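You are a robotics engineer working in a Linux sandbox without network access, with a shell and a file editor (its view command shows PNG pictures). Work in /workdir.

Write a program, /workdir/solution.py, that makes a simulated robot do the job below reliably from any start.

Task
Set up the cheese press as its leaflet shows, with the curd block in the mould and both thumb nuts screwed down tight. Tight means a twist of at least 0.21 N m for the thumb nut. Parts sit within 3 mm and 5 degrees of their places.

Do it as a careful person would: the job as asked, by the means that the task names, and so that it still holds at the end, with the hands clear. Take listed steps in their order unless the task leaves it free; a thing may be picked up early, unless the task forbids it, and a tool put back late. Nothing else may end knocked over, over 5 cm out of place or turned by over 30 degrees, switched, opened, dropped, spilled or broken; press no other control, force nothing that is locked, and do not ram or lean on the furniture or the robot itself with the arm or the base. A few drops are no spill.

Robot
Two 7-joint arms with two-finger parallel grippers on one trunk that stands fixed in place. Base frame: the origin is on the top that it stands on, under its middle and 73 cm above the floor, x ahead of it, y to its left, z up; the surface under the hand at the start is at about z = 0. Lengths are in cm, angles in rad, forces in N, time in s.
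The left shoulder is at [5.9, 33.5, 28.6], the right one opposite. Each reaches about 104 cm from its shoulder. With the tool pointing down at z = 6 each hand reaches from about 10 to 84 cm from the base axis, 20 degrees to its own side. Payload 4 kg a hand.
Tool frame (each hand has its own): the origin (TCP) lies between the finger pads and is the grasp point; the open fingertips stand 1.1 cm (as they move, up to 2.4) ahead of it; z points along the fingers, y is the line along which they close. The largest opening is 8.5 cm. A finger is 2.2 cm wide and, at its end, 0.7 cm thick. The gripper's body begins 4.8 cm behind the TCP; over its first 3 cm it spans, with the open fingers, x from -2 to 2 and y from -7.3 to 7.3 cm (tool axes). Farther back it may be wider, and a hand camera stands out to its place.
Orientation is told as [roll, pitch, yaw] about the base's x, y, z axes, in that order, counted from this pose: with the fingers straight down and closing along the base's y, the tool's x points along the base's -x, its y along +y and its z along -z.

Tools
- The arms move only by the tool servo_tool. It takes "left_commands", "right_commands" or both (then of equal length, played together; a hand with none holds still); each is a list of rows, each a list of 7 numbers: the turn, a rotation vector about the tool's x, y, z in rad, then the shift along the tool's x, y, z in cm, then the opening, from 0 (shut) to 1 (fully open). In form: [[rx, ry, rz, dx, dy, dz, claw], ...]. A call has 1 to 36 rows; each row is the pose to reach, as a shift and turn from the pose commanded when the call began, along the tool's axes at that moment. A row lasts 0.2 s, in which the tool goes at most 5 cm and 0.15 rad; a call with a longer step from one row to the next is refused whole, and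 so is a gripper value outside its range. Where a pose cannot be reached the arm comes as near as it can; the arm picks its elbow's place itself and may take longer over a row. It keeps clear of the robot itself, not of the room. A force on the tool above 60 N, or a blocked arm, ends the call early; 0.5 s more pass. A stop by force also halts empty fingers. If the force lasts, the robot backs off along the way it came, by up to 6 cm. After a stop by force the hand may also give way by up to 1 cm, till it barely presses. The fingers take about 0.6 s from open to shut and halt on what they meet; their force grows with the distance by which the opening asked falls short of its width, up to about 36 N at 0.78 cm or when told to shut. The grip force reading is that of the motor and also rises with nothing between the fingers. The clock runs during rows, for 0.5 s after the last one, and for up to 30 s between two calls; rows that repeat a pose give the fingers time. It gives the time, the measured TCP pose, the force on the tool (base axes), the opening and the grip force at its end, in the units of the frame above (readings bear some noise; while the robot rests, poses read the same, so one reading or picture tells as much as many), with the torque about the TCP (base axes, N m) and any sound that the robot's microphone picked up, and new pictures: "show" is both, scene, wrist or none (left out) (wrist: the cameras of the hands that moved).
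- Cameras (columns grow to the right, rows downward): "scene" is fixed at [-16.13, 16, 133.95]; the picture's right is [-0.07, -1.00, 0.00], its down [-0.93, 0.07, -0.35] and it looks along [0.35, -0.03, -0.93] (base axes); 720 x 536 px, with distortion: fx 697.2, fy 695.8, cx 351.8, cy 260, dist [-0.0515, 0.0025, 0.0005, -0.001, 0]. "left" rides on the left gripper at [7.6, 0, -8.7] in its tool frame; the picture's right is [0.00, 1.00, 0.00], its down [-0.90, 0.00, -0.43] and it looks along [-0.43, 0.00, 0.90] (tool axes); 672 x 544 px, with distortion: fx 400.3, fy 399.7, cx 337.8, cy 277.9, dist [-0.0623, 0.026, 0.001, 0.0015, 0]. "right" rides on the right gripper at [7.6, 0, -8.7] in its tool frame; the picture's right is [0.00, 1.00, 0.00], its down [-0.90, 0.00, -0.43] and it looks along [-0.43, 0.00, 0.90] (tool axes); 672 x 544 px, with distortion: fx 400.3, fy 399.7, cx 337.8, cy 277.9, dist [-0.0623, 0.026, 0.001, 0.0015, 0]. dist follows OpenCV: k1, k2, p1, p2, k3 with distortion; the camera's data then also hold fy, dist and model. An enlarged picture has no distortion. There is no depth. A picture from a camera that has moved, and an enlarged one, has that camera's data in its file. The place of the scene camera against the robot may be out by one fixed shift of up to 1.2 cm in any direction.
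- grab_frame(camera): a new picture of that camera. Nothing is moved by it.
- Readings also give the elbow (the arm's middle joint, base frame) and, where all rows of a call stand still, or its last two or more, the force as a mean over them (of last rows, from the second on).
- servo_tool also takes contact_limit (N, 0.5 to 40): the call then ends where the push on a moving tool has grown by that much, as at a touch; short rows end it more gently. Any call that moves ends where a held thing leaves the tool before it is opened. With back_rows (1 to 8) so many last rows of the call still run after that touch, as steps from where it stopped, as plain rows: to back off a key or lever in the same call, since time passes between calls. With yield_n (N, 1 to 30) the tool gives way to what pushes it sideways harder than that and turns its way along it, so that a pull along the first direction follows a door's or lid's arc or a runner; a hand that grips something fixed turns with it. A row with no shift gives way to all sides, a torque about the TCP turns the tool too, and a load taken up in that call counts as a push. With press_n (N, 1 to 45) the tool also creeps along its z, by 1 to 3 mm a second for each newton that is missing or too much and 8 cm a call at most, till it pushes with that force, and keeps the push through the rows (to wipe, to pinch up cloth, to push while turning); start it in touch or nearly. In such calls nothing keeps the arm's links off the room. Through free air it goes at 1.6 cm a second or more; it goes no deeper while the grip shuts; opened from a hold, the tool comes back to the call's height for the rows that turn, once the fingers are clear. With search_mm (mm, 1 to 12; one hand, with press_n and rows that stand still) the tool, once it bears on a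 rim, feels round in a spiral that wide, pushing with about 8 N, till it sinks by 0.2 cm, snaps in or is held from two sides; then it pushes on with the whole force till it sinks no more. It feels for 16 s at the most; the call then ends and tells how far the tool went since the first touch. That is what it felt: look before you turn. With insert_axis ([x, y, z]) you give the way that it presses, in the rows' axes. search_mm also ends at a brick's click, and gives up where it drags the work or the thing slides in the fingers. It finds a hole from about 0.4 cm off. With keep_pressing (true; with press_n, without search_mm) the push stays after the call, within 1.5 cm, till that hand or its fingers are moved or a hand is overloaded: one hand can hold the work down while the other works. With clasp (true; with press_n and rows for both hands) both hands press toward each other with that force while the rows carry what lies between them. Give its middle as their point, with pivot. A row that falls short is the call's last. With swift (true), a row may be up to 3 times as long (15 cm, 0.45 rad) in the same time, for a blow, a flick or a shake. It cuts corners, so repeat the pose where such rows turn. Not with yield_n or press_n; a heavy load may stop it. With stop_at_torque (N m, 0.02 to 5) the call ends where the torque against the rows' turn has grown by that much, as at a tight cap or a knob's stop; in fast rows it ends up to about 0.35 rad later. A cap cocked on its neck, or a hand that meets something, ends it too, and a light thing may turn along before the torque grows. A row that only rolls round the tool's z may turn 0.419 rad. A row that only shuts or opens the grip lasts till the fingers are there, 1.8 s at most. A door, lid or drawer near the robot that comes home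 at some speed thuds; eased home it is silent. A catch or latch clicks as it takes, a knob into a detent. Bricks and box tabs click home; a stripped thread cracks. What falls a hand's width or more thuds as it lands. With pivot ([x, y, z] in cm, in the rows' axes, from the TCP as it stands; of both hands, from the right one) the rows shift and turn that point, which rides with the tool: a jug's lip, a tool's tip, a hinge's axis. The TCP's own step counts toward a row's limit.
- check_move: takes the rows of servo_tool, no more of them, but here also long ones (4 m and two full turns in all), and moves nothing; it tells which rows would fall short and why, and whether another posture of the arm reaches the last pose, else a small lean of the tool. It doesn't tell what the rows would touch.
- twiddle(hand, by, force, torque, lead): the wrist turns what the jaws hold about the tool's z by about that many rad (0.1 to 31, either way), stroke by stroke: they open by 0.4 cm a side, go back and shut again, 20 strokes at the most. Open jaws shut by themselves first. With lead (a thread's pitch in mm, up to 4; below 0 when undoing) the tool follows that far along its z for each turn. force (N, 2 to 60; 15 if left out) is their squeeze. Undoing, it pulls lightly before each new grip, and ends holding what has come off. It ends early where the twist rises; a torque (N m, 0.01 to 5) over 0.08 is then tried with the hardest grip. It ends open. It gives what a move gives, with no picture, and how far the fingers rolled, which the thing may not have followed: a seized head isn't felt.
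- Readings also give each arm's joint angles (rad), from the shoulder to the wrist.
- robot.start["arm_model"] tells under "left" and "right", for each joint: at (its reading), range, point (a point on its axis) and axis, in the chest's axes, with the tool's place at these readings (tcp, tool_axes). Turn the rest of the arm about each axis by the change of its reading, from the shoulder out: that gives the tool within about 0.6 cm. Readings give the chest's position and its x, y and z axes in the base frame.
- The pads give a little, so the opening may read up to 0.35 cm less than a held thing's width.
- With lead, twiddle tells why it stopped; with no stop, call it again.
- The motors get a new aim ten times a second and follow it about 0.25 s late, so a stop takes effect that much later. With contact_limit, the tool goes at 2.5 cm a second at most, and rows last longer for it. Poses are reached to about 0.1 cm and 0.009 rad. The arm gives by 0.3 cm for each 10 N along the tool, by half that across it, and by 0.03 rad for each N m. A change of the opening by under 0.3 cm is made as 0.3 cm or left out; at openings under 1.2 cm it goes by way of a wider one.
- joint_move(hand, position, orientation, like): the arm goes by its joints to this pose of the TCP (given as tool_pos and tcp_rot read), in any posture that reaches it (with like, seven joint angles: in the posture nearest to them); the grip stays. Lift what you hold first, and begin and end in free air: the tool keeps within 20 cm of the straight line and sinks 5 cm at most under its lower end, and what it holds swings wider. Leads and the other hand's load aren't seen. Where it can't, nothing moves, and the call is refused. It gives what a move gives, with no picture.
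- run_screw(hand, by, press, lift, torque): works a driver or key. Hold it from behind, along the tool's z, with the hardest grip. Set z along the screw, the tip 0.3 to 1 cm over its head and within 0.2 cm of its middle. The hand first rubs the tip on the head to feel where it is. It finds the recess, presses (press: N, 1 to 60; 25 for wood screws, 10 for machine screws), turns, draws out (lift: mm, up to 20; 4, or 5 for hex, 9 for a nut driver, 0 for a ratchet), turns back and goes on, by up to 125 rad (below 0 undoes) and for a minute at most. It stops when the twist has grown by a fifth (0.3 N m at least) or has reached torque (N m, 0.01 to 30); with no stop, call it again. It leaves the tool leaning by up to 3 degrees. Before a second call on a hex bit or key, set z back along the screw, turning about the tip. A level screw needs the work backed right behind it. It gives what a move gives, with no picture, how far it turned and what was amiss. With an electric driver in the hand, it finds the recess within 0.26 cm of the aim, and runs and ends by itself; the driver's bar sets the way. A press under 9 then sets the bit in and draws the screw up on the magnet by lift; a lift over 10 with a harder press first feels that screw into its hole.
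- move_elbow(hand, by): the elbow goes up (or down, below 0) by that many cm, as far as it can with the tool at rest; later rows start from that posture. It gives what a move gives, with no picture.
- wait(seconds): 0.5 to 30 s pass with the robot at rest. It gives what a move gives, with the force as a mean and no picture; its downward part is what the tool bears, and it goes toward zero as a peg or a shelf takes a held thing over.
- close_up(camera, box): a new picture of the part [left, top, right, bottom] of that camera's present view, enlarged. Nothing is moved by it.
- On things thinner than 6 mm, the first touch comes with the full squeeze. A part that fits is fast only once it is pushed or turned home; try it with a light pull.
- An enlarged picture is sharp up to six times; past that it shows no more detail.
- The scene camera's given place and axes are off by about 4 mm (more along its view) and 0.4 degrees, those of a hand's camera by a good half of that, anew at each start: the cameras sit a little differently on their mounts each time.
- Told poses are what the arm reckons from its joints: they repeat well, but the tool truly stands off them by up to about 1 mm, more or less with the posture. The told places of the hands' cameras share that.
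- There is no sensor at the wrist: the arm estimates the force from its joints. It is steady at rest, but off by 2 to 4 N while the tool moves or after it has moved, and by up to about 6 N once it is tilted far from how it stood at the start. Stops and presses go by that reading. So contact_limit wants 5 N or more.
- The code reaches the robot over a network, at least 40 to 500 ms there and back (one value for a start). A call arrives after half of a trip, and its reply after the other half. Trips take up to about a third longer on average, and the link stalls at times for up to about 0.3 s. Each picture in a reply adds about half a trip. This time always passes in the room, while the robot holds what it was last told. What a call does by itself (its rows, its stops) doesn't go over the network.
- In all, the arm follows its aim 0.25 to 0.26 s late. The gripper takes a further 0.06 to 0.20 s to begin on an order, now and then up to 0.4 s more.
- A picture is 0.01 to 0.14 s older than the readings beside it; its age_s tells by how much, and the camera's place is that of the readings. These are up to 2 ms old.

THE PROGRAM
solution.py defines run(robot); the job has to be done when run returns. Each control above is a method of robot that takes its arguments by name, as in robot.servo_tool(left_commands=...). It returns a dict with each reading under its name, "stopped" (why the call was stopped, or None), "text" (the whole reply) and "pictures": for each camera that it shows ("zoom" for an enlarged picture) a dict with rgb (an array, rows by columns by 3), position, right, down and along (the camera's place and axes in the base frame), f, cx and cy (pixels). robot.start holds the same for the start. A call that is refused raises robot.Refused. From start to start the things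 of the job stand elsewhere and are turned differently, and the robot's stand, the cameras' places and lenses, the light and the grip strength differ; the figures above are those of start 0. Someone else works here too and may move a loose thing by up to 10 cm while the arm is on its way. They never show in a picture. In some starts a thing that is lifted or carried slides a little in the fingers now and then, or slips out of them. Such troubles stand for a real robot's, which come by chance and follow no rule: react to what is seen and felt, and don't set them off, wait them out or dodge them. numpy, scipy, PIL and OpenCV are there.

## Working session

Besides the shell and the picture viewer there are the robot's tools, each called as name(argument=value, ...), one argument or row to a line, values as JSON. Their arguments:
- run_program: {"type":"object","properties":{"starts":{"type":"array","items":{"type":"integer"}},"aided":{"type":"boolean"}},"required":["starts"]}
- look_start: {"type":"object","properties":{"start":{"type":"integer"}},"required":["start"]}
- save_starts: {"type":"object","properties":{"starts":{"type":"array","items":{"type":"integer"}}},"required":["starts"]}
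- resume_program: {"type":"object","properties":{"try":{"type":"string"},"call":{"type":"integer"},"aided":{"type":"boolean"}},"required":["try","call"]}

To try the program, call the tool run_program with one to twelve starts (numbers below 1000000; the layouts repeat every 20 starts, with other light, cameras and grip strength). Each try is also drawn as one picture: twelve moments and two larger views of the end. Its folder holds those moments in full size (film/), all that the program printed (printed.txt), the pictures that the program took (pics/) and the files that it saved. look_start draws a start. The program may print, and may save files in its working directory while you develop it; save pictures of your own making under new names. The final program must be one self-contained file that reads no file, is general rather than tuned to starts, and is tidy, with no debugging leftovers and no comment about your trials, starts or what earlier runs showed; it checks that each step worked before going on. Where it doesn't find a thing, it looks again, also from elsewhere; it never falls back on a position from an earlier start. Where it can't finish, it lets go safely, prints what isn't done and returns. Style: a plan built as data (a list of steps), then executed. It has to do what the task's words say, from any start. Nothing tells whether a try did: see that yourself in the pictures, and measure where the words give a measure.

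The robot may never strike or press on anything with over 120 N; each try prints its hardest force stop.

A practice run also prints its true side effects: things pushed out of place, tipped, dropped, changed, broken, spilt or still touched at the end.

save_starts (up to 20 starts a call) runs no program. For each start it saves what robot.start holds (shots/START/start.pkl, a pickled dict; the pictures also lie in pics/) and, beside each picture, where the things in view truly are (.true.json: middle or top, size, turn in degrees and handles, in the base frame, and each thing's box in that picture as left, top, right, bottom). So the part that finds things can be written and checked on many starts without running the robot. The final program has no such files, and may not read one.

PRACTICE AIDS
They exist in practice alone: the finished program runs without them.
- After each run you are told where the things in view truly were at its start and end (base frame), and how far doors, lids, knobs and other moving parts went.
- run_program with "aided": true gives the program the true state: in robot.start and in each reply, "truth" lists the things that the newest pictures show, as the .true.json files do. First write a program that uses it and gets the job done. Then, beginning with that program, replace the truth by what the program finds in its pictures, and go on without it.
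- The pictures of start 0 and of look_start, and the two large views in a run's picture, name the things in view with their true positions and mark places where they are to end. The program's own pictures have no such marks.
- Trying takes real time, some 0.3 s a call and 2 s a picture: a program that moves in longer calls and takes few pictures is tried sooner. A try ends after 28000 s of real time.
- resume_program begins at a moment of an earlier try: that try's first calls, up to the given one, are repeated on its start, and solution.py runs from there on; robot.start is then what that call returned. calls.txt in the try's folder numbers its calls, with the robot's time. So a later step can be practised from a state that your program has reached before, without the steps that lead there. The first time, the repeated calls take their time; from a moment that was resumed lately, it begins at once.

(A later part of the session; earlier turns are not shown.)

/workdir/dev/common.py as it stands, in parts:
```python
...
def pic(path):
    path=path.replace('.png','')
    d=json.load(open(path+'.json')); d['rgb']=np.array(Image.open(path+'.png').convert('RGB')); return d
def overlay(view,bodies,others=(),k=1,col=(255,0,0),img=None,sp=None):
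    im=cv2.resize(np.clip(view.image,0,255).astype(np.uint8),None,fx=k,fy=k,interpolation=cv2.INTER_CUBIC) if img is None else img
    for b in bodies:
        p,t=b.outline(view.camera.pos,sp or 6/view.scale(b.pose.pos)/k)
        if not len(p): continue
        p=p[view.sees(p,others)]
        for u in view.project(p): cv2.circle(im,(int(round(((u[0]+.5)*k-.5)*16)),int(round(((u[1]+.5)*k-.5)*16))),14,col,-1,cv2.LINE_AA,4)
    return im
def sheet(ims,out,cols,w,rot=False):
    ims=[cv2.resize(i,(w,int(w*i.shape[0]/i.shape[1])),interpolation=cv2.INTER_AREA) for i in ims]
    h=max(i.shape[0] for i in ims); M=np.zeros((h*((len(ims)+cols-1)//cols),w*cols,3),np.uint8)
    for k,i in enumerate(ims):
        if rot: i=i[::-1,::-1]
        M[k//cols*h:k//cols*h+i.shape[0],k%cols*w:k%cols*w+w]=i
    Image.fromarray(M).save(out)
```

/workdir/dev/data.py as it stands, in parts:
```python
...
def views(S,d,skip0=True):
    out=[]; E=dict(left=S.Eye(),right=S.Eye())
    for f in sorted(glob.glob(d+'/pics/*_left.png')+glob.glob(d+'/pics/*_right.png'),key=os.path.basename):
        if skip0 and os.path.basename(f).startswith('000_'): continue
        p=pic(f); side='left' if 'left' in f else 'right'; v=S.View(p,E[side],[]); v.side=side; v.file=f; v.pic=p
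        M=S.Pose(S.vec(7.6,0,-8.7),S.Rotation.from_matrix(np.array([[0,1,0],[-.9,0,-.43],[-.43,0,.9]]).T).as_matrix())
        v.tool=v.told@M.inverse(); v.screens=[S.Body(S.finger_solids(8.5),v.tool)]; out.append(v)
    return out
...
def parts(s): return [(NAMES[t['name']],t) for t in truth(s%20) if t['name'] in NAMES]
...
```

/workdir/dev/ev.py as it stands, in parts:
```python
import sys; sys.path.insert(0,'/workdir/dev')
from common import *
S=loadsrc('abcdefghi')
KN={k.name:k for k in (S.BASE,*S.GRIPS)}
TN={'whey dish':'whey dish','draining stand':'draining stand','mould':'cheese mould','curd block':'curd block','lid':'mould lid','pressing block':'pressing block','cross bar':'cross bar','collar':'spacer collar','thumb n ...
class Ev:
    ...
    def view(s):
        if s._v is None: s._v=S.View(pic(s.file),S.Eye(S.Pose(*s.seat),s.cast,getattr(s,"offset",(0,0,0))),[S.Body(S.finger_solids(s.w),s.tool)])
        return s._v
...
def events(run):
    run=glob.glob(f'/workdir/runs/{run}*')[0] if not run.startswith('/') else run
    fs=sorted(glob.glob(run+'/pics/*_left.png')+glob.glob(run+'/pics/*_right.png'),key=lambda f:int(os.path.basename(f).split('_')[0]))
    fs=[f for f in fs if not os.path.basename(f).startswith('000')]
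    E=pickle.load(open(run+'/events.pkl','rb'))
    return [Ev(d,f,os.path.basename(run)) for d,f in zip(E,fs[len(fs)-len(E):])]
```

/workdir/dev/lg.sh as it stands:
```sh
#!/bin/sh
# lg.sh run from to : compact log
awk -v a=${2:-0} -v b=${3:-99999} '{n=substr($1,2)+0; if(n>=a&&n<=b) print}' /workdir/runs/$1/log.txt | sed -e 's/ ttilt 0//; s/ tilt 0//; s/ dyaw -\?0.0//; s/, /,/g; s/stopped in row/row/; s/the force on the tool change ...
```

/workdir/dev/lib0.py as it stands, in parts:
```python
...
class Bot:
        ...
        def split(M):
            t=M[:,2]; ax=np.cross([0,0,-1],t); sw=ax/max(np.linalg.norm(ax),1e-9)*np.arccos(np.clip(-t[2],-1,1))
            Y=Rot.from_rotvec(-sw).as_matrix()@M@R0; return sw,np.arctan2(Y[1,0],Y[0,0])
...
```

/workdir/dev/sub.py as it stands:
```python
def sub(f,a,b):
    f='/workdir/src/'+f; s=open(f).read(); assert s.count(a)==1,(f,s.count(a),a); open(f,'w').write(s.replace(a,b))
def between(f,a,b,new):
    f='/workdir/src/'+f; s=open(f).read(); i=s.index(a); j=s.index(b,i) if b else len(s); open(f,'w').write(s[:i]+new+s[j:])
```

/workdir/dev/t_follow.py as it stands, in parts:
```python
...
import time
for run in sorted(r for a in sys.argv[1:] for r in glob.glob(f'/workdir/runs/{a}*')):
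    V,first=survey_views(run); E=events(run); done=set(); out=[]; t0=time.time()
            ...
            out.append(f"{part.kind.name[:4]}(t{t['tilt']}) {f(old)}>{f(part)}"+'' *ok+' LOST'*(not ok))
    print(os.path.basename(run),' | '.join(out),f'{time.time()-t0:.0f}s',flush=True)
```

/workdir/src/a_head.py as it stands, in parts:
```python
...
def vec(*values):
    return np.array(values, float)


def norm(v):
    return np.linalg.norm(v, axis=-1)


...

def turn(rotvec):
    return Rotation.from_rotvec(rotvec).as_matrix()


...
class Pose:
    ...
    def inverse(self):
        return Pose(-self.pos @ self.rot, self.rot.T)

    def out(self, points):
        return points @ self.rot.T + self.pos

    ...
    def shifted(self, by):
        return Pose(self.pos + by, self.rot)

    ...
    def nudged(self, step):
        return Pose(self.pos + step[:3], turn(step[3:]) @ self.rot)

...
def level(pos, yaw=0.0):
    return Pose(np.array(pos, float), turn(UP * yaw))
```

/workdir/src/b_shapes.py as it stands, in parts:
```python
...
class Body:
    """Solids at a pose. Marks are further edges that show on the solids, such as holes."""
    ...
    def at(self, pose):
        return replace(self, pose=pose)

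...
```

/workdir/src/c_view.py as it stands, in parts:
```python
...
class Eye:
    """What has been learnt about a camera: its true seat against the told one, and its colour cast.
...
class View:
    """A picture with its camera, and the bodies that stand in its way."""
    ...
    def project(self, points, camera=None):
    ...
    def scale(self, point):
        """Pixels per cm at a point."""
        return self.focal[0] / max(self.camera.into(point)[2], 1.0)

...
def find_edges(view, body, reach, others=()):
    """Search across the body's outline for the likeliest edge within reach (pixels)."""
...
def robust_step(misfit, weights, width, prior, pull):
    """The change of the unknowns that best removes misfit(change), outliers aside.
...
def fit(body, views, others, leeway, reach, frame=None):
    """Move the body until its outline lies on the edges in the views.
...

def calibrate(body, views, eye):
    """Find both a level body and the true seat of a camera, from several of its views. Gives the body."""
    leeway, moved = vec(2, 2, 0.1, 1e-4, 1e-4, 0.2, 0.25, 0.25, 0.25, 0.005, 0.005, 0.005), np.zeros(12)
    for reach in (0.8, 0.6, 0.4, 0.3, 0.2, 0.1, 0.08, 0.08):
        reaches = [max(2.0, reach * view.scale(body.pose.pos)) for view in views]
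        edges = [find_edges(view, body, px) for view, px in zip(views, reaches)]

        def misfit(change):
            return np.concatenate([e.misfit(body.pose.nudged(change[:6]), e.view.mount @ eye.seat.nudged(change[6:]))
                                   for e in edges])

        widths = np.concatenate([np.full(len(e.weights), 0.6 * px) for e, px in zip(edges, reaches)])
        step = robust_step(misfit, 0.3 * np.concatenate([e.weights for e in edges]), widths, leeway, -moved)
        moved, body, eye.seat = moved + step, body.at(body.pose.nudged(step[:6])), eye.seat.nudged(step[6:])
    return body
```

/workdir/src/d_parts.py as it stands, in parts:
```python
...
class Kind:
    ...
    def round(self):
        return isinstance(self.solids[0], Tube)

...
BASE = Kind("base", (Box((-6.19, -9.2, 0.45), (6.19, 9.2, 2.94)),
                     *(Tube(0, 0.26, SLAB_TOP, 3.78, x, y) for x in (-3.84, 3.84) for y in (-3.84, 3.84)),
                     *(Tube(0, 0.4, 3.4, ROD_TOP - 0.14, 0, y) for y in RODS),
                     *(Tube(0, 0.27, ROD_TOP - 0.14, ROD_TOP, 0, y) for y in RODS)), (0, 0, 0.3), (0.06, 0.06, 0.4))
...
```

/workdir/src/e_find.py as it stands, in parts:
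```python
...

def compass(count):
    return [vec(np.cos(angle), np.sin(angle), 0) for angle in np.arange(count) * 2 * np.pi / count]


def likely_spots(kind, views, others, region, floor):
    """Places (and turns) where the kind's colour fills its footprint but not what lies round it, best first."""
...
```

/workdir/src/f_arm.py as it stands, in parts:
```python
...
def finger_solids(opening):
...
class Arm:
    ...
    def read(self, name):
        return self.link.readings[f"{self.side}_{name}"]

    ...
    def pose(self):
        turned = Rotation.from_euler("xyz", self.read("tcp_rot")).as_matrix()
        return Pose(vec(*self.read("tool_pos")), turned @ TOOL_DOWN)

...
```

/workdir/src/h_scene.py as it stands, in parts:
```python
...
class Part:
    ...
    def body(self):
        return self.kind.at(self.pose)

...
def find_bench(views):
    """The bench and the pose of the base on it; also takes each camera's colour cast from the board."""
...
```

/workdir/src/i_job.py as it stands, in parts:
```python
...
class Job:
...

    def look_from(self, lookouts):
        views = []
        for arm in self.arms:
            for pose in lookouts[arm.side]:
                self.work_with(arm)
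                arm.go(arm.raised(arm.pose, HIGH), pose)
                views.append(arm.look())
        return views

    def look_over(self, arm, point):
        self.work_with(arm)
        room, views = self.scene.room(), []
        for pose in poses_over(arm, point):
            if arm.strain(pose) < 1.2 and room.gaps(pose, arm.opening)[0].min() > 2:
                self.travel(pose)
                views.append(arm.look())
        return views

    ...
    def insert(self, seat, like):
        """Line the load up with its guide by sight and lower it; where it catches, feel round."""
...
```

```bash
cd /workdir && head -1 runs/048_start119/log.txt | cut -c1-150; dev/lg.sh 048_start119 1 330 150 | grep -v "STOP servo" | tail -n +2 | cut -c1-140
```

```text
[34 t85] survey [([-0.16, -0.15, 0.06], [-0.0, 0.0, -0.0]), ([0.15, 0.11, -0.16], [-0.02, 0.01, -0.0])] base [40.5, 4.0, 2.5] t0; cross bar [25.5, 4.0
[34 t85] CHOOSE whey dish left cost 0.9 yaw 75>90 lean 0>0 to [40.5,4.0,4.0] direct
[40 t135]   follow True whey dish at [43.5,21.8,1.9] err [-0.01,0.07,-0.01] 0.68/388/0.09 0.68/388/0.09 +25
[46 t146]  take True w 0.39 24.5 0.62/451/0.03 j3 -0.621
[49 t153]   load whey dish at [40.5,4.0,9.7] err [0.11,-0.01,0.03] ttilt 1 0.64/406/0.03 0.60/404/0.41 0.25/392/0.23
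[49 t153]   base  [0.06,0.03,-7.83] 0.68 
[52 t160]   lower left 0.05 F [-0.4,-0.2,-0.3]
[55 t164]   base  [0.02,0.03,-7.83] 0.87 
[55 t164]   seated True whey dish at [40.5,4.1,4.9] err [-0.03,0.05,-0.01] 0.67/353/0.06
[55 t164]  confirm whey dish at [40.5,4.1,4.9] err [-0.03,0.05,-0.01] off [-0.06,0.03,-0.0]
[55 t164] CHOOSE draining stand right cost 2.2 yaw -105>150 lean 0>0 to [40.5,4.0,4.4] direct
[60 t182]   follow True draining stand at [22.2,22.9,2.2] err [-0.23,0.02,-0.01] 0.74/362/0.25 0.51/897/0.01 +16
[66 t195]  take True w 7.23 27.3 0.61/541/0.03 j3 -0.721
[69 t203]   load draining stand at [40.6,4.1,11.0] err [0.04,-0.04,0.0] 0.59/498/0.26 0.56/490/0.35 0.35/483/0.42
[69 t203]   base  [0.18,0.24,-7.83] 0.78 
[72 t212]   lower left 0.04 F [1.2,0.1,0.5]
[75 t215]   base  [0.17,0.24,-7.83] 0.74 
[75 t215]   seated True whey dish at [40.7,4.4,4.9] err [0.07,0.26,-0.0] 0.68/309/0.10
[75 t215]   seated True draining stand at [40.8,4.5,5.6] err [0.07,0.28,-0.01] 0.69/278/0.24
[75 t215]  confirm draining stand at [40.8,4.5,5.6] err [0.07,0.28,-0.01] off [0.1,0.22,-0.0]
[75 t215] CHOOSE mould right cost 0.2 yaw -165>-135 lean 0>0 to [40.7,4.4,5.0] direct
[78 t221]   follow True mould at [48.5,-11.1,3.8] err [-0.1,0.21,-0.01] 0.86/206/0.20 0.57/682/0.00 +4
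[84 t233]  take True w 6.19 27.6 0.79/122/0.42 +2 j3 -0.513
[87 t239]   load mould at [40.7,4.4,13.6] err [0.01,-0.01,-0.03] ttilt 1 0.52/245/0.26 0.28/263/0.24 0.23/272/0.07
[87 t239]   base  [-0.14,0.15,-7.83] 0.86 
[90 t248]   lower left -0.05 F [0.8,-0.3,1.8]
[93 t252]   base  [-0.16,0.16,-7.83] 0.86 
[93 t252]   seated True draining stand at [40.3,4.5,5.6] err [-0.18,0.16,-0.01] 0.71/122/0.14
[93 t252]   seated True mould at [40.3,4.4,7.7] err [-0.14,0.11,-0.01] 0.86/154/0.08
[93 t252]  confirm mould at [40.3,4.4,7.7] err [-0.14,0.11,-0.01] off [-0.07,0.05,-0.0]
[93 t252] CHOOSE curd block right cost 1.1 yaw -165>-135 lean 0>0 to [40.3,4.4,7.9] direct
[96 t259]   follow True curd block at [47.5,-22.4,3.0] err [-0.09,0.22,-0.0] 0.83/145/0.02 0.61/338/0.01 +4
[102 t271]  take True w 5.12 5.9 0.71/155/0.04 +1 j3 -0.503
[105 t277]   load curd block at [40.3,4.4,16.5] err [-0.05,-0.07,-0.01] 0.78/180/0.29 0.78/180/0.53 0.24/194/0.20
[105 t277]   base  [-0.16,0.16,-7.83] 0.87 
[109 t288]   lower left -0.06 F [-0.3,0.8,0.1]
[112 t292]   base  [-0.16,0.14,-7.83] 0.87 
[112 t292]   seated True mould at [40.2,4.4,7.7] err [-0.2,0.14,-0.01] 0.95/142/0.06
[112 t292]   seated True curd block at [40.1,4.5,6.9] err [-0.15,0.15,-0.0] 0.70/61/0.19
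[112 t292]  confirm curd block at [40.1,4.5,6.9] err [-0.15,0.15,-0.0] off [-0.15,0.11,-0.0]
[112 t292] CHOOSE lid right cost 1.9 yaw -165>-60 lean 0>0 to [40.3,4.3,9.0] direct
[115 t299]   follow True lid at [36.4,-11.3,2.4] err [-0.1,0.21,-0.0] 0.76/155/0.43 0.76/155/0.43 +7
[121 t310]  take True w 1.95 27.7 0.71/178/0.03 +1 j3 -0.51
[124 t317]   load lid at [40.3,4.3,15.9] err [0.01,-0.06,0.03] 0.83/149/0.25 0.77/149/0.42 0.26/173/0.08
[124 t317]   base  [-0.26,-0.16,-7.83] 0.88 
[127 t326]   lower left 0.08 F [1.2,0.8,1.8]
[130 t330]   base  [-0.24,-0.18,-7.83] 0.87 
[130 t330]   seated True mould at [40.1,4.0,7.7] err [-0.18,-0.18,-0.01] 0.97/137/0.09
[130 t330]   seated True lid at [40.0,3.9,10.3] err [-0.27,-0.16,-0.0] 0.58/93/0.18
[130 t330]  confirm lid at [40.0,3.9,10.3] err [-0.27,-0.16,-0.0] off [-0.18,0.05,-0.0]
[130 t330] CHOOSE pressing block right cost 0.7 yaw -150>-135 lean 0>0 to [40.2,3.9,10.6] direct
[135 t346]   follow True pressing block at [38.8,-22.2,3.0] err [-0.16,0.19,-0.0] 0.68/175/0.07 0.68/175/0.07 +106
[141 t364]  take True w 3.8 27.5 0.91/45/0.48 +2 j3 -0.585
[144 t370]   load pressing block at [40.2,3.8,17.7] err [0.01,-0.1,0.03] 0.73/186/0.27 0.38/198/0.47 0.46/200/0.28
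[144 t370]   base  [-0.18,0.13,-7.83] 0.82 
[147 t378]   lower left 0.06 F [-0.9,-0.2,1.7]
[150 t382]   base  [-0.18,0.14,-7.83] 0.86 
[150 t382]   seated True lid at [40.1,4.2,10.3] err [-0.19,0.02,-0.0] 0.92/13/0.05
[150 t382]   seated True pressing block at [40.1,4.3,12.5] err [-0.24,0.11,0.0] 0.71/176/0.25
[150 t382]  confirm pressing block at [40.1,4.3,12.5] err [-0.24,0.11,0.0] off [-0.2,0.15,0.0]
[150 t382] CHOOSE cross bar right cost 1.3 yaw -90>-90 lean 0>0 to [40.3,4.1,14.6] direct
[153 t387]   follow True cross bar at [25.3,4.0,3.0] err [-0.24,-0.02,-0.0] dyaw -0.1 0.94/188/0.25 0.57/762/0.00 +24
[159 t400]  take True w 3.2 27.8 0.94/187/0.05 j3 -0.852
[162 t405]   load cross bar at [45.4,4.1,24.4] err [0.07,-0.09,-0.02] dyaw 0.1 0.90/140/0.25 0.62/139/0.22 0.58/139/0.31
[162 t405]   base  [-0.24,-0.05,-7.83] 0.88 
[166 t416]   lower left 3.71 F [2.4,0.3,-3.0]
[170 t422]   load cross bar at [45.3,4.0,24.1] err [-0.05,-0.13,-0.28] ttilt 8 dyaw 0.1 0.67/138/0.33 0.65/137/0.20 0.71/137/0.17
[170 t422]   base  [-0.25,-0.04,-7.83] 0.91 
[174 t433]   lower left 4.10 F [2.5,0.3,1.6]
[178 t439]   load cross bar at [45.3,4.0,24.4] err [-0.04,-0.13,-0.36] ttilt 5 dyaw 0.6 0.67/140/0.21 0.71/139/0.22 0.63/138/0.25
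[178 t439]   base  [-0.24,-0.03,-7.83] 0.91 
[182 t448]   lower left 4.64 F [0.4,-0.8,1.8]
[186 t453]   load cross bar at [45.3,4.0,24.5] err [-0.01,-0.02,-0.42] dyaw -0.2 0.94/140/0.43 0.64/139/0.25 0.49/130/0.07
[186 t453]   base  [-0.26,-0.03,-7.83] 0.84 
[190 t470]   lower left 0.03 F [1.8,-0.2,0.3]
[193 t474]   base  [-0.27,-0.03,-7.83] 0.82 
[193 t474]   seated True cross bar at [40.3,4.0,15.3] err [-0.22,-0.06,-0.01] dyaw -1.0 0.64/170/0.08
[193 t474]  confirm cross bar at [40.3,4.0,15.3] err [-0.22,-0.06,-0.01] dyaw -1.0 off [0.04,0.06,-0.0]
[193 t474] CHOOSE collar left cost 3.1 yaw 120>135 lean 0>0 to [40.2,-3.2,16.3] direct
[198 t493]   follow True collar at [21.3,-9.5,1.6] err [-0.0,0.01,-0.01] 0.91/64/0.29 0.45/191/0.00 +28
[204 t504]  take True w 2.39 27.5 0.90/86/0.30 +1 j3 -0.705
[207 t510]   load collar at [40.3,-3.2,24.2] err [-0.03,0.1,0.03] 0.68/57/0.04 0.66/59/0.37 0.46/77/0.11
[207 t510]   base  [0.04,-0.02,-7.83] 0.72 0.79/62/0.02
[211 t523]   lower left 0.06 F [-1.1,-0.7,1.0]
[214 t526]   base  [0.01,0.0,-7.83] 0.79 0.66/49/0.00
[214 t526]   seated True collar at [40.5,-3.3,16.7] err [0.03,0.05,0.09] 0.66/35/0.06
[214 t526]  confirm collar at [40.5,-3.3,16.7] err [0.03,0.05,0.09] off [0.03,-0.05,-0.0]
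[214 t526] CHOOSE collar right cost 3.6 yaw 105>-135 lean 14>14 to [40.5,11.2,16.3] direct
[219 t540]   follow True collar at [31.9,-17.8,1.6] err [0.25,0.04,-0.01] 0.89/62/0.09 0.71/187/0.03 +2
[225 t549]  take True w 2.24 27.9 0.90/72/0.10 +1 j3 -0.346
[228 t557]   load collar at [40.5,11.1,24.1] err [-0.09,-0.18,-0.08] ttilt 1 0.65/64/0.28 0.67/63/0.25 0.19/60/0.03
[228 t557]   base  [-0.17,0.16,-7.83] 0.83 0.87/38/0.02
[232 t565]   lower left 3.25 F [1.2,-1.8,2.4]
[236 t569]   load collar at [40.3,11.3,24.3] err [-0.14,-0.15,-0.03] ttilt 1 0.66/64/0.27 0.65/62/0.25 0.24/58/0.01
[236 t569]   base  [-0.19,0.14,-7.83] 0.85 0.90/39/0.03
[240 t578]   lower left 3.26 F [1.1,-0.7,2.2]
[243 t581]   load collar at [40.3,11.4,24.2] err [-0.09,-0.13,-0.03] ttilt 1 0.65/64/0.28 0.28/54/0.03 0.28/59/0.02
[243 t581]   base  [-0.21,0.13,-7.83] 0.90 0.87/30/0.04
[247 t589]   lower left 3.26 F [0.6,-0.3,2.6]
[251 t594]   load collar at [40.4,11.3,24.1] err [-0.04,-0.08,-0.06] ttilt 1 0.63/64/0.28 0.65/62/0.26 0.29/61/0.05
[251 t594]   base  [-0.18,0.16,-7.83] 0.80 0.88/33/0.04
[255 t602]   lower left 3.14 F [1.0,-0.6,1.6]
[259 t606]   load collar at [40.3,11.4,24.2] err [-0.07,-0.14,-0.02] ttilt 1 0.66/64/0.28 0.66/62/0.22 0.29/57/0.02
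[259 t606]   base  [-0.17,0.15,-7.83] 0.80 0.89/35/0.04
[263 t614]   lower left 3.27 F [0.8,-0.3,1.1]
[267 t619]   load collar at [40.3,11.4,24.2] err [-0.12,-0.11,-0.01] ttilt 1 0.60/64/0.29 0.64/62/0.26 0.32/60/0.05
[267 t619]   base  [-0.18,0.17,-7.83] 0.82 0.86/36/0.03
[271 t627]   lower left 3.25 F [1.2,-1.1,2.7]
[275 t631]   load collar at [40.3,11.4,24.2] err [-0.07,-0.09,-0.02] ttilt 1 0.65/64/0.28 0.70/63/0.24 0.23/56/0.03
[275 t631]   base  [-0.15,0.17,-7.83] 0.84 0.88/33/0.03
[279 t639]   lower left 3.26 F [1.2,-1.1,2.3]
[287 t661]  hand freed
[296 t680]  BASE again base at [40.8,3.9,2.5] err [0.26,-0.06,-7.83] dyaw -0.2 0.38/832/0.06 +22
[296 t680]  on press False False collar at [39.3,26.2,1.6] err [0.0,-0.14,-0.0] 0.18(0.04)/101/0.01 0.29(0.07)/142/0.71 0.28(0.06)/150/0.85 
[306 t706]   follow True collar at [39.3,26.3,1.6] err [0.05,0.01,-0.01] 0.73/193/0.16 0.74/185/0.00 +2
[306 t706]  found again collar at [39.3,26.3,1.6] err [0.05,0.01,-0.01]
[306 t706] CHOOSE collar left cost 3.1 yaw -90>150 lean 14>14 to [40.8,11.1,16.3] direct
[311 t724]   follow True collar at [39.3,26.3,1.6] err [0.04,-0.01,-0.01] 0.83/63/0.05 0.89/203/0.02 +2
[317 t732]  take True w 2.37 27.9 0.91/99/0.01 j3 -0.564
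[320 t740]   load collar at [40.8,11.2,24.2] err [-0.04,-0.02,-0.04] ttilt 1 0.86/59/0.05 0.76/58/0.31 0.48/74/0.04
[320 t740]   base  [-0.0,0.0,-7.83] dyaw -0.2 0.91 0.75/39/0.18
[324 t753]   lower left 0.02 F [1.5,-0.6,-1.0]
[327 t756]   base  [-0.06,0.01,-7.83] dyaw -0.2 0.83 0.55/56/0.06
[327 t756]   seated True collar at [40.6,11.2,16.7] err [-0.02,0.03,-0.01] 0.79/39/0.13
[327 t756]  confirm collar at [40.6,11.2,16.7] err [-0.02,0.03,-0.01] off [0.12,0.01,0.0]
[327 t756] CHOOSE thumb nut right cost 4.0 yaw -150>120 lean 26>26 to [40.4,-3.2,18.1] direct
```

```bash
cd /workdir && cat > dev/cal.py <<'EOF'
import sys; sys.path.insert(0,'/workdir/dev')
from ev import *
MOUNT=S.Pose(S.vec(7.6,0,-8.7),S.Rotation.from_matrix(np.array([[0,1,0],[-.9,0,-.43],[-.43,0,.9]]).T).as_matrix())
def cal_data(run):
    """survey views per side with fresh eyes (offset as at the end of the survey), later views, true base"""
    E=events(run); first=[e for e in E if e.by!='look_over' and e.by!='look_from'][0]
    d=os.path.dirname(first.file)
    fs=sorted(glob.glob(d+'/*_left.png')+glob.glob(d+'/*_right.png'),key=lambda f:int(os.path.basename(f).split('_')[0]))
    fs=[f for f in fs if not os.path.basename(f).startswith('000')]; fs=fs[:fs.index(first.file)]
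    sv=[e for e in E if e.call<first.call]
    eyes={}
    for e in sv: eyes[e.side]=S.Eye(cast=e.cast,offset=e.offset)
    V={'left':[],'right':[]}
    for f in fs:
        side=f.split('_')[-1][:-4]
        v=S.View(pic(f),eyes.setdefault(side,S.Eye()),[]); v.screens=[S.Body(S.finger_solids(8.5),v.told@MOUNT.inverse())]; v.file=f; V[side].append(v)
    t=[t for e in E for t in e.truth if t['name']=='cheese press base'][0]
    true=S.level((t['centre'][0],t['centre'][1],1.0),np.radians(t['yaw']+90))
    return V,eyes,E,sv,first,true
EOF
cat > /tmp/t.py <<'EOF'
import sys; sys.path.insert(0,'/workdir/dev')
from cal import *
V,eyes,E,sv,first,true=cal_data('048_start119')
print([(e.call,e.side,np.round(e.offset,2),np.round(e.parts[0].pose.pos,2)) for e in sv], true)
start=sv[0].parts[0].body
ims=[]
for side,b0 in (('right',start),('right',S.BASE.at(true))):
    eyes[side].seat=S.level((0,0,0))
    b=S.calibrate(b0,V[side],eyes[side]); s=eyes[side].seat
    print(side,np.round(b0.pose.pos,2),np.round(b.pose.pos,2),np.round(s.pos,2),np.round(S.Rotation.from_matrix(s.rot).as_rotvec(),4),[round(S.fit(b,[v],[],(1e-3,)*3+(1e-5,)*3,0.1).score,2) for v in V[side]])
    if b0 is start:
        for v in V[side]:
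            im=overlay(v,[b],k=2,sp=0.5); c=(v.project(b.pose.pos+S.UP*6)*2).astype(int); c=np.clip(c,330,[1344-330,1088-330]); ims.append(im[c[1]-330:c[1]+330,c[0]-330:c[0]+330])
sheet(ims,'/workdir/dev/a.png',3,600)
EOF
python /tmp/t.py
```

```text
[(16, 'right', array([-0.,  0.,  0.]), array([40.87,  3.55,  1.  ])), (19, 'right', array([-0.05, -0.01,  0.  ]), array([40.87,  3.55,  1.  ])), (22, 'right', array([-0.05,  0.  ,  0.  ]), array([40.87,  3.55,  1.  ])), (28, 'left', array([-0., -0.,  0.]), array([40.79,  3.94,  1.  ])), (31, 'left', array([-0.11, -0.01,  0.  ]), array([40.79,  3.94,  1.  ])), (34, 'left', array([-0.1 , -0.02,  0.  ]), array([40.79,  3.94,  1.  ]))] Pose(pos=array([40.5,  4. ,  1. ]), rot=array([[1., 0., 0.],
       [0., 1., 0.],
       [0., 0., 1.]]))
right [40.87  3.55  1.  ] [40.79  3.94  0.97] [ 0.15  0.11 -0.16] [-0.002   0.001  -0.0034] [np.float32(0.8), np.float32(0.83), np.float32(0.79), np.float32(0.34), np.float32(0.36)]
right [40.5  4.   1. ] [40.5   3.97  0.97] [ 0.38  0.08 -0.17] [-0.0034  0.0026 -0.0032] [np.float32(0.81), np.float32(0.85), np.float32(0.73), np.float32(0.82), np.float32(0.86)]
```

View /workdir/dev/a.png

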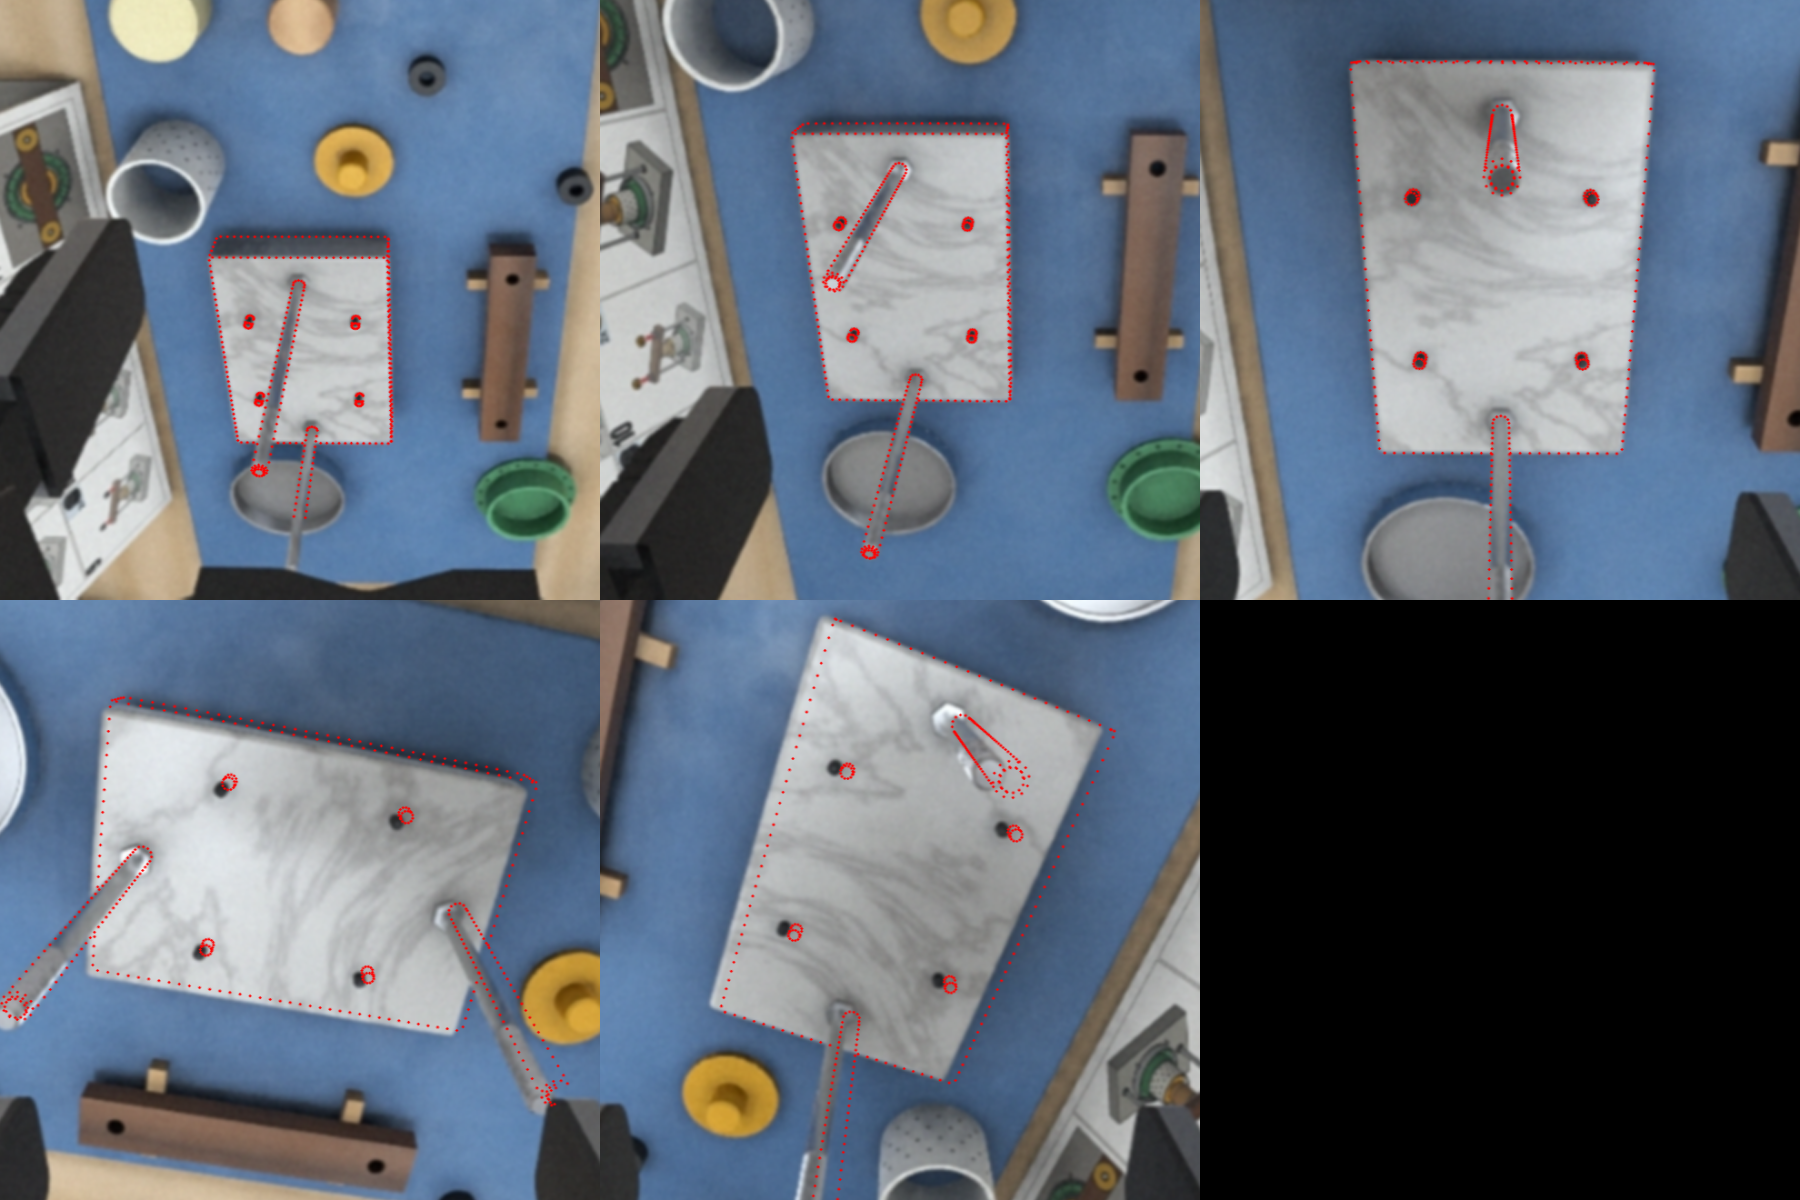

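```bash
cd /workdir && python - <<'EOF'
import sys; sys.path.insert(0,'/workdir/dev')
from sub import *
between('c_view.py','def calibrate(',None,'''def fit_widely(body, views, others, leeway, reach):
    """The best of several fits, begun round about where the body is thought to be."""
    starts = [body.pose, *(body.pose.shifted(0.45 * reach * way) for way in compass(4))]
    return max((fit(body.at(pose), views, others, leeway, reach) for pose in starts), key=lambda seen: seen.score)


def calibrate(body, views, eye):
    """Find both a level body and the true seat of a camera, from several of its views. Gives the body.

    The views disagree until the seat is known, so the body's edges are first sought in each view by itself.
    """
    leeway, moved = vec(2, 2, 0.1, 1e-4, 1e-4, 0.2, 0.25, 0.25, 0.25, 0.005, 0.005, 0.005), np.zeros(12)
    guesses = [fit_widely(body, [view], [], (2, 2, 0.4, 0.008, 0.008, 0.1), 1.3).body for view in views]
    for reach, doubt in ((0.15, 2.0), (0.15, 0.5), (0.3, 0.2), (0.2, 0.12), (0.1, 0.06), (0.08, 0.05), (0.08, 0.05)):
        scales = [view.scale(body.pose.pos) for view in views]
        edges = [find_edges(view, guess, max(2.0, reach * scale)) for view, guess, scale in zip(views, guesses, scales)]

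        def misfit(change):
            return np.concatenate([e.misfit(body.pose.nudged(change[:6]), e.view.mount @ eye.seat.nudged(change[6:]))
                                   for e in edges])

        widths = np.concatenate([np.full(len(e.weights), max(1.2, doubt * scale)) for e, scale in zip(edges, scales)])
        step = robust_step(misfit, 0.3 * np.concatenate([e.weights for e in edges]), widths, leeway, -moved)
        moved, body, eye.seat = moved + step, body.at(body.pose.nudged(step[:6])), eye.seat.nudged(step[6:])
        guesses = guesses if doubt > 1 else [body] * len(views)
    return body
''')
sub('e_find.py','''def compass(count):
    return [vec(np.cos(angle), np.sin(angle), 0) for angle in np.arange(count) * 2 * np.pi / count]


''','')
sub('a_head.py','''def turn(rotvec):''','''def compass(count):
    return [vec(np.cos(angle), np.sin(angle), 0) for angle in np.arange(count) * 2 * np.pi / count]


def turn(rotvec):''')
EOF
cat > dev/t_cal.py <<'EOF'
"""survey with extra camera-seat errors: is the base found, and does the calibration come back?"""
import sys; sys.path.insert(0,'/workdir/dev')
from cal import *
import time
old=open('/tmp/src_before_fix1/c_view.py').read(); exec(old[old.index('def calibrate('):].replace('def calibrate(','def calibrate_old('),S.__dict__)
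sig=float(sys.argv[1]); n=int(sys.argv[2]); rng=np.random.default_rng(1)
for run in sorted(r for a in sys.argv[3:] for r in glob.glob(f'/workdir/runs/{a}*')):
    V,eyes,E,sv,first,true=cal_data(run); ref={}; out=[]; t0=time.time()
    for side in V:
        S.calibrate_old(S.BASE.at(true),V[side],eyes[side]); ref[side]=eyes[side].seat
        for v in V[side]: v.told0=v.told
    probe=S.vec(0,0,20)
    for k in range(n+1):
        for side in V:
            err=ref[side] if k==0 else S.Pose(rng.normal(0,sig,3),S.turn(rng.normal(0,sig/60,3)))
            for v in V[side]: v.told=v.told0@ref[side]@err.inverse()
            eyes[side].err=err; eyes[side].seat=S.level((0,0,0))
        found=S.find_bench(V['left'][:2]+V['right'][:2])
        if not found: out.append('NOBASE'); continue
        res=[]
        for f in (S.calibrate_old,S.calibrate):
            b=S.BASE.at(S.level((*found[1].pos[:2],1),found[1].yaw)); e=[]
            for side in ('right','left'):
                eyes[side].seat=S.level((0,0,0)); b=f(b,V[side],eyes[side]); b=b.at(S.level((*b.pose.pos[:2],1),b.pose.yaw))
                e.append(S.norm(eyes[side].seat.out(probe)-eyes[side].err.out(probe)))
            res.append(max(e))
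        out.append(f'{res[0]:.2f}>{res[1]:.2f}')
    print(os.path.basename(run),[np.round(ref[s].out(probe)-probe,2).tolist() for s in ref],' '.join(out),f'{time.time()-t0:.0f}s',flush=True)
EOF
(OMP_NUM_THREADS=1 timeout 570 python dev/t_cal.py 0.3 4 048 042 > /tmp/s1.txt 2>&1 & OMP_NUM_THREADS=1 timeout 570 python dev/t_cal.py 0.3 4 043 > /tmp/s2.txt 2>&1; wait); cat /tmp/s1.txt /tmp/s2.txt
```

```text
042_start66 [[0.1, 0.2, 0.17], [0.02, 0.22, -0.01]] 0.00>0.00 0.11>0.07 0.04>0.04 0.99>0.69 0.03>0.03 55s
042_start67 [[-0.03, 0.22, 0.28], [0.11, -0.1, 0.19]] 0.00>0.00 0.04>0.04 0.25>0.14 0.05>0.05 0.09>0.48 67s
042_start68 [[0.03, 0.03, 0.06], [0.22, -0.01, -0.25]] 0.00>0.00 0.10>0.10 0.06>0.30 0.59>0.59 0.46>0.03 67s
042_start69 [[-0.05, 0.23, -0.12], [-0.08, 0.22, 0.07]] 0.00>0.00 0.05>0.05 0.06>0.06 0.05>0.30 0.07>0.12 56s
042_start70 [[0.14, 0.15, -0.18], [0.04, -0.09, -0.6]] 0.00>0.00 0.17>0.55 0.10>0.10 0.07>0.07 0.07>0.07 47s
042_start71 [[0.1, 0.2, 0.05], [-0.01, 0.11, -0.48]] 0.00>0.00 0.36>0.46 0.06>0.06 0.07>0.34 0.08>0.09 53s
042_start72 [[-0.07, 0.25, -0.46], [0.2, 0.01, 0.68]] 0.00>0.00 0.15>0.15 0.09>0.09 0.50>0.64 0.08>0.52 62s
042_start73 [[0.24, 0.02, -0.15], [-0.29, 0.09, -0.16]] 0.00>0.00 0.22>0.15 0.25>0.09 0.37>0.43 0.27>0.06 51s
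042_start74 [[-0.08, -0.06, -0.13], [0.05, -0.05, 0.05]] 0.00>0.00 0.04>0.04 0.14>0.14 0.09>0.19 0.02>0.54 58s
043_start76 [[-0.02, -0.02, -0.21], [0.02, 0.07, 0.22]] 0.00>0.00 0.03>0.21 0.04>0.04 1.07>0.68 0.08>0.06 61s
043_start77 [[0.06, -0.06, -0.79], [0.22, 0.15, 0.31]] 0.00>0.00 0.35>0.12 0.11>0.11 0.11>0.11 0.38>0.07 49s
043_start78 [[0.34, 0.27, -0.26], [0.17, 0.16, 0.15]] 0.00>0.00 0.03>0.03 0.05>0.40 0.79>0.65 0.30>0.12 67s
043_start79 [[-0.12, 0.03, 0.09], [0.1, 0.01, 0.05]] 0.00>0.00 0.04>0.04 0.12>0.12 0.31>0.23 0.08>0.34 70s
043_start80 [[0.13, 0.21, 0.17], [0.23, -0.18, -0.12]] 0.00>0.00 0.10>0.39 0.08>0.09 0.03>0.03 0.08>0.08 62s
043_start81 [[0.12, -0.15, -0.08], [-0.04, -0.26, 0.16]] 0.00>0.00 0.06>0.47 0.07>0.07 0.15>0.17 0.08>0.32 59s
043_start82 [[-0.16, 0.01, -0.18], [-0.19, -0.05, 0.48]] 0.00>0.00 0.11>0.11 0.05>0.05 0.49>0.69 0.29>0.53 60s
043_start83 [[0.26, 0.2, 0.32], [0.05, -0.04, 0.04]] 0.00>0.00 0.38>0.20 0.33>0.12 0.38>0.47 0.35>0.14 56s
043_start84 [[0.32, -0.16, -0.4], [0.13, 0.12, -0.05]] 0.00>0.00 0.06>0.06 0.12>0.12 0.30>0.18 0.04>0.54 52s
```

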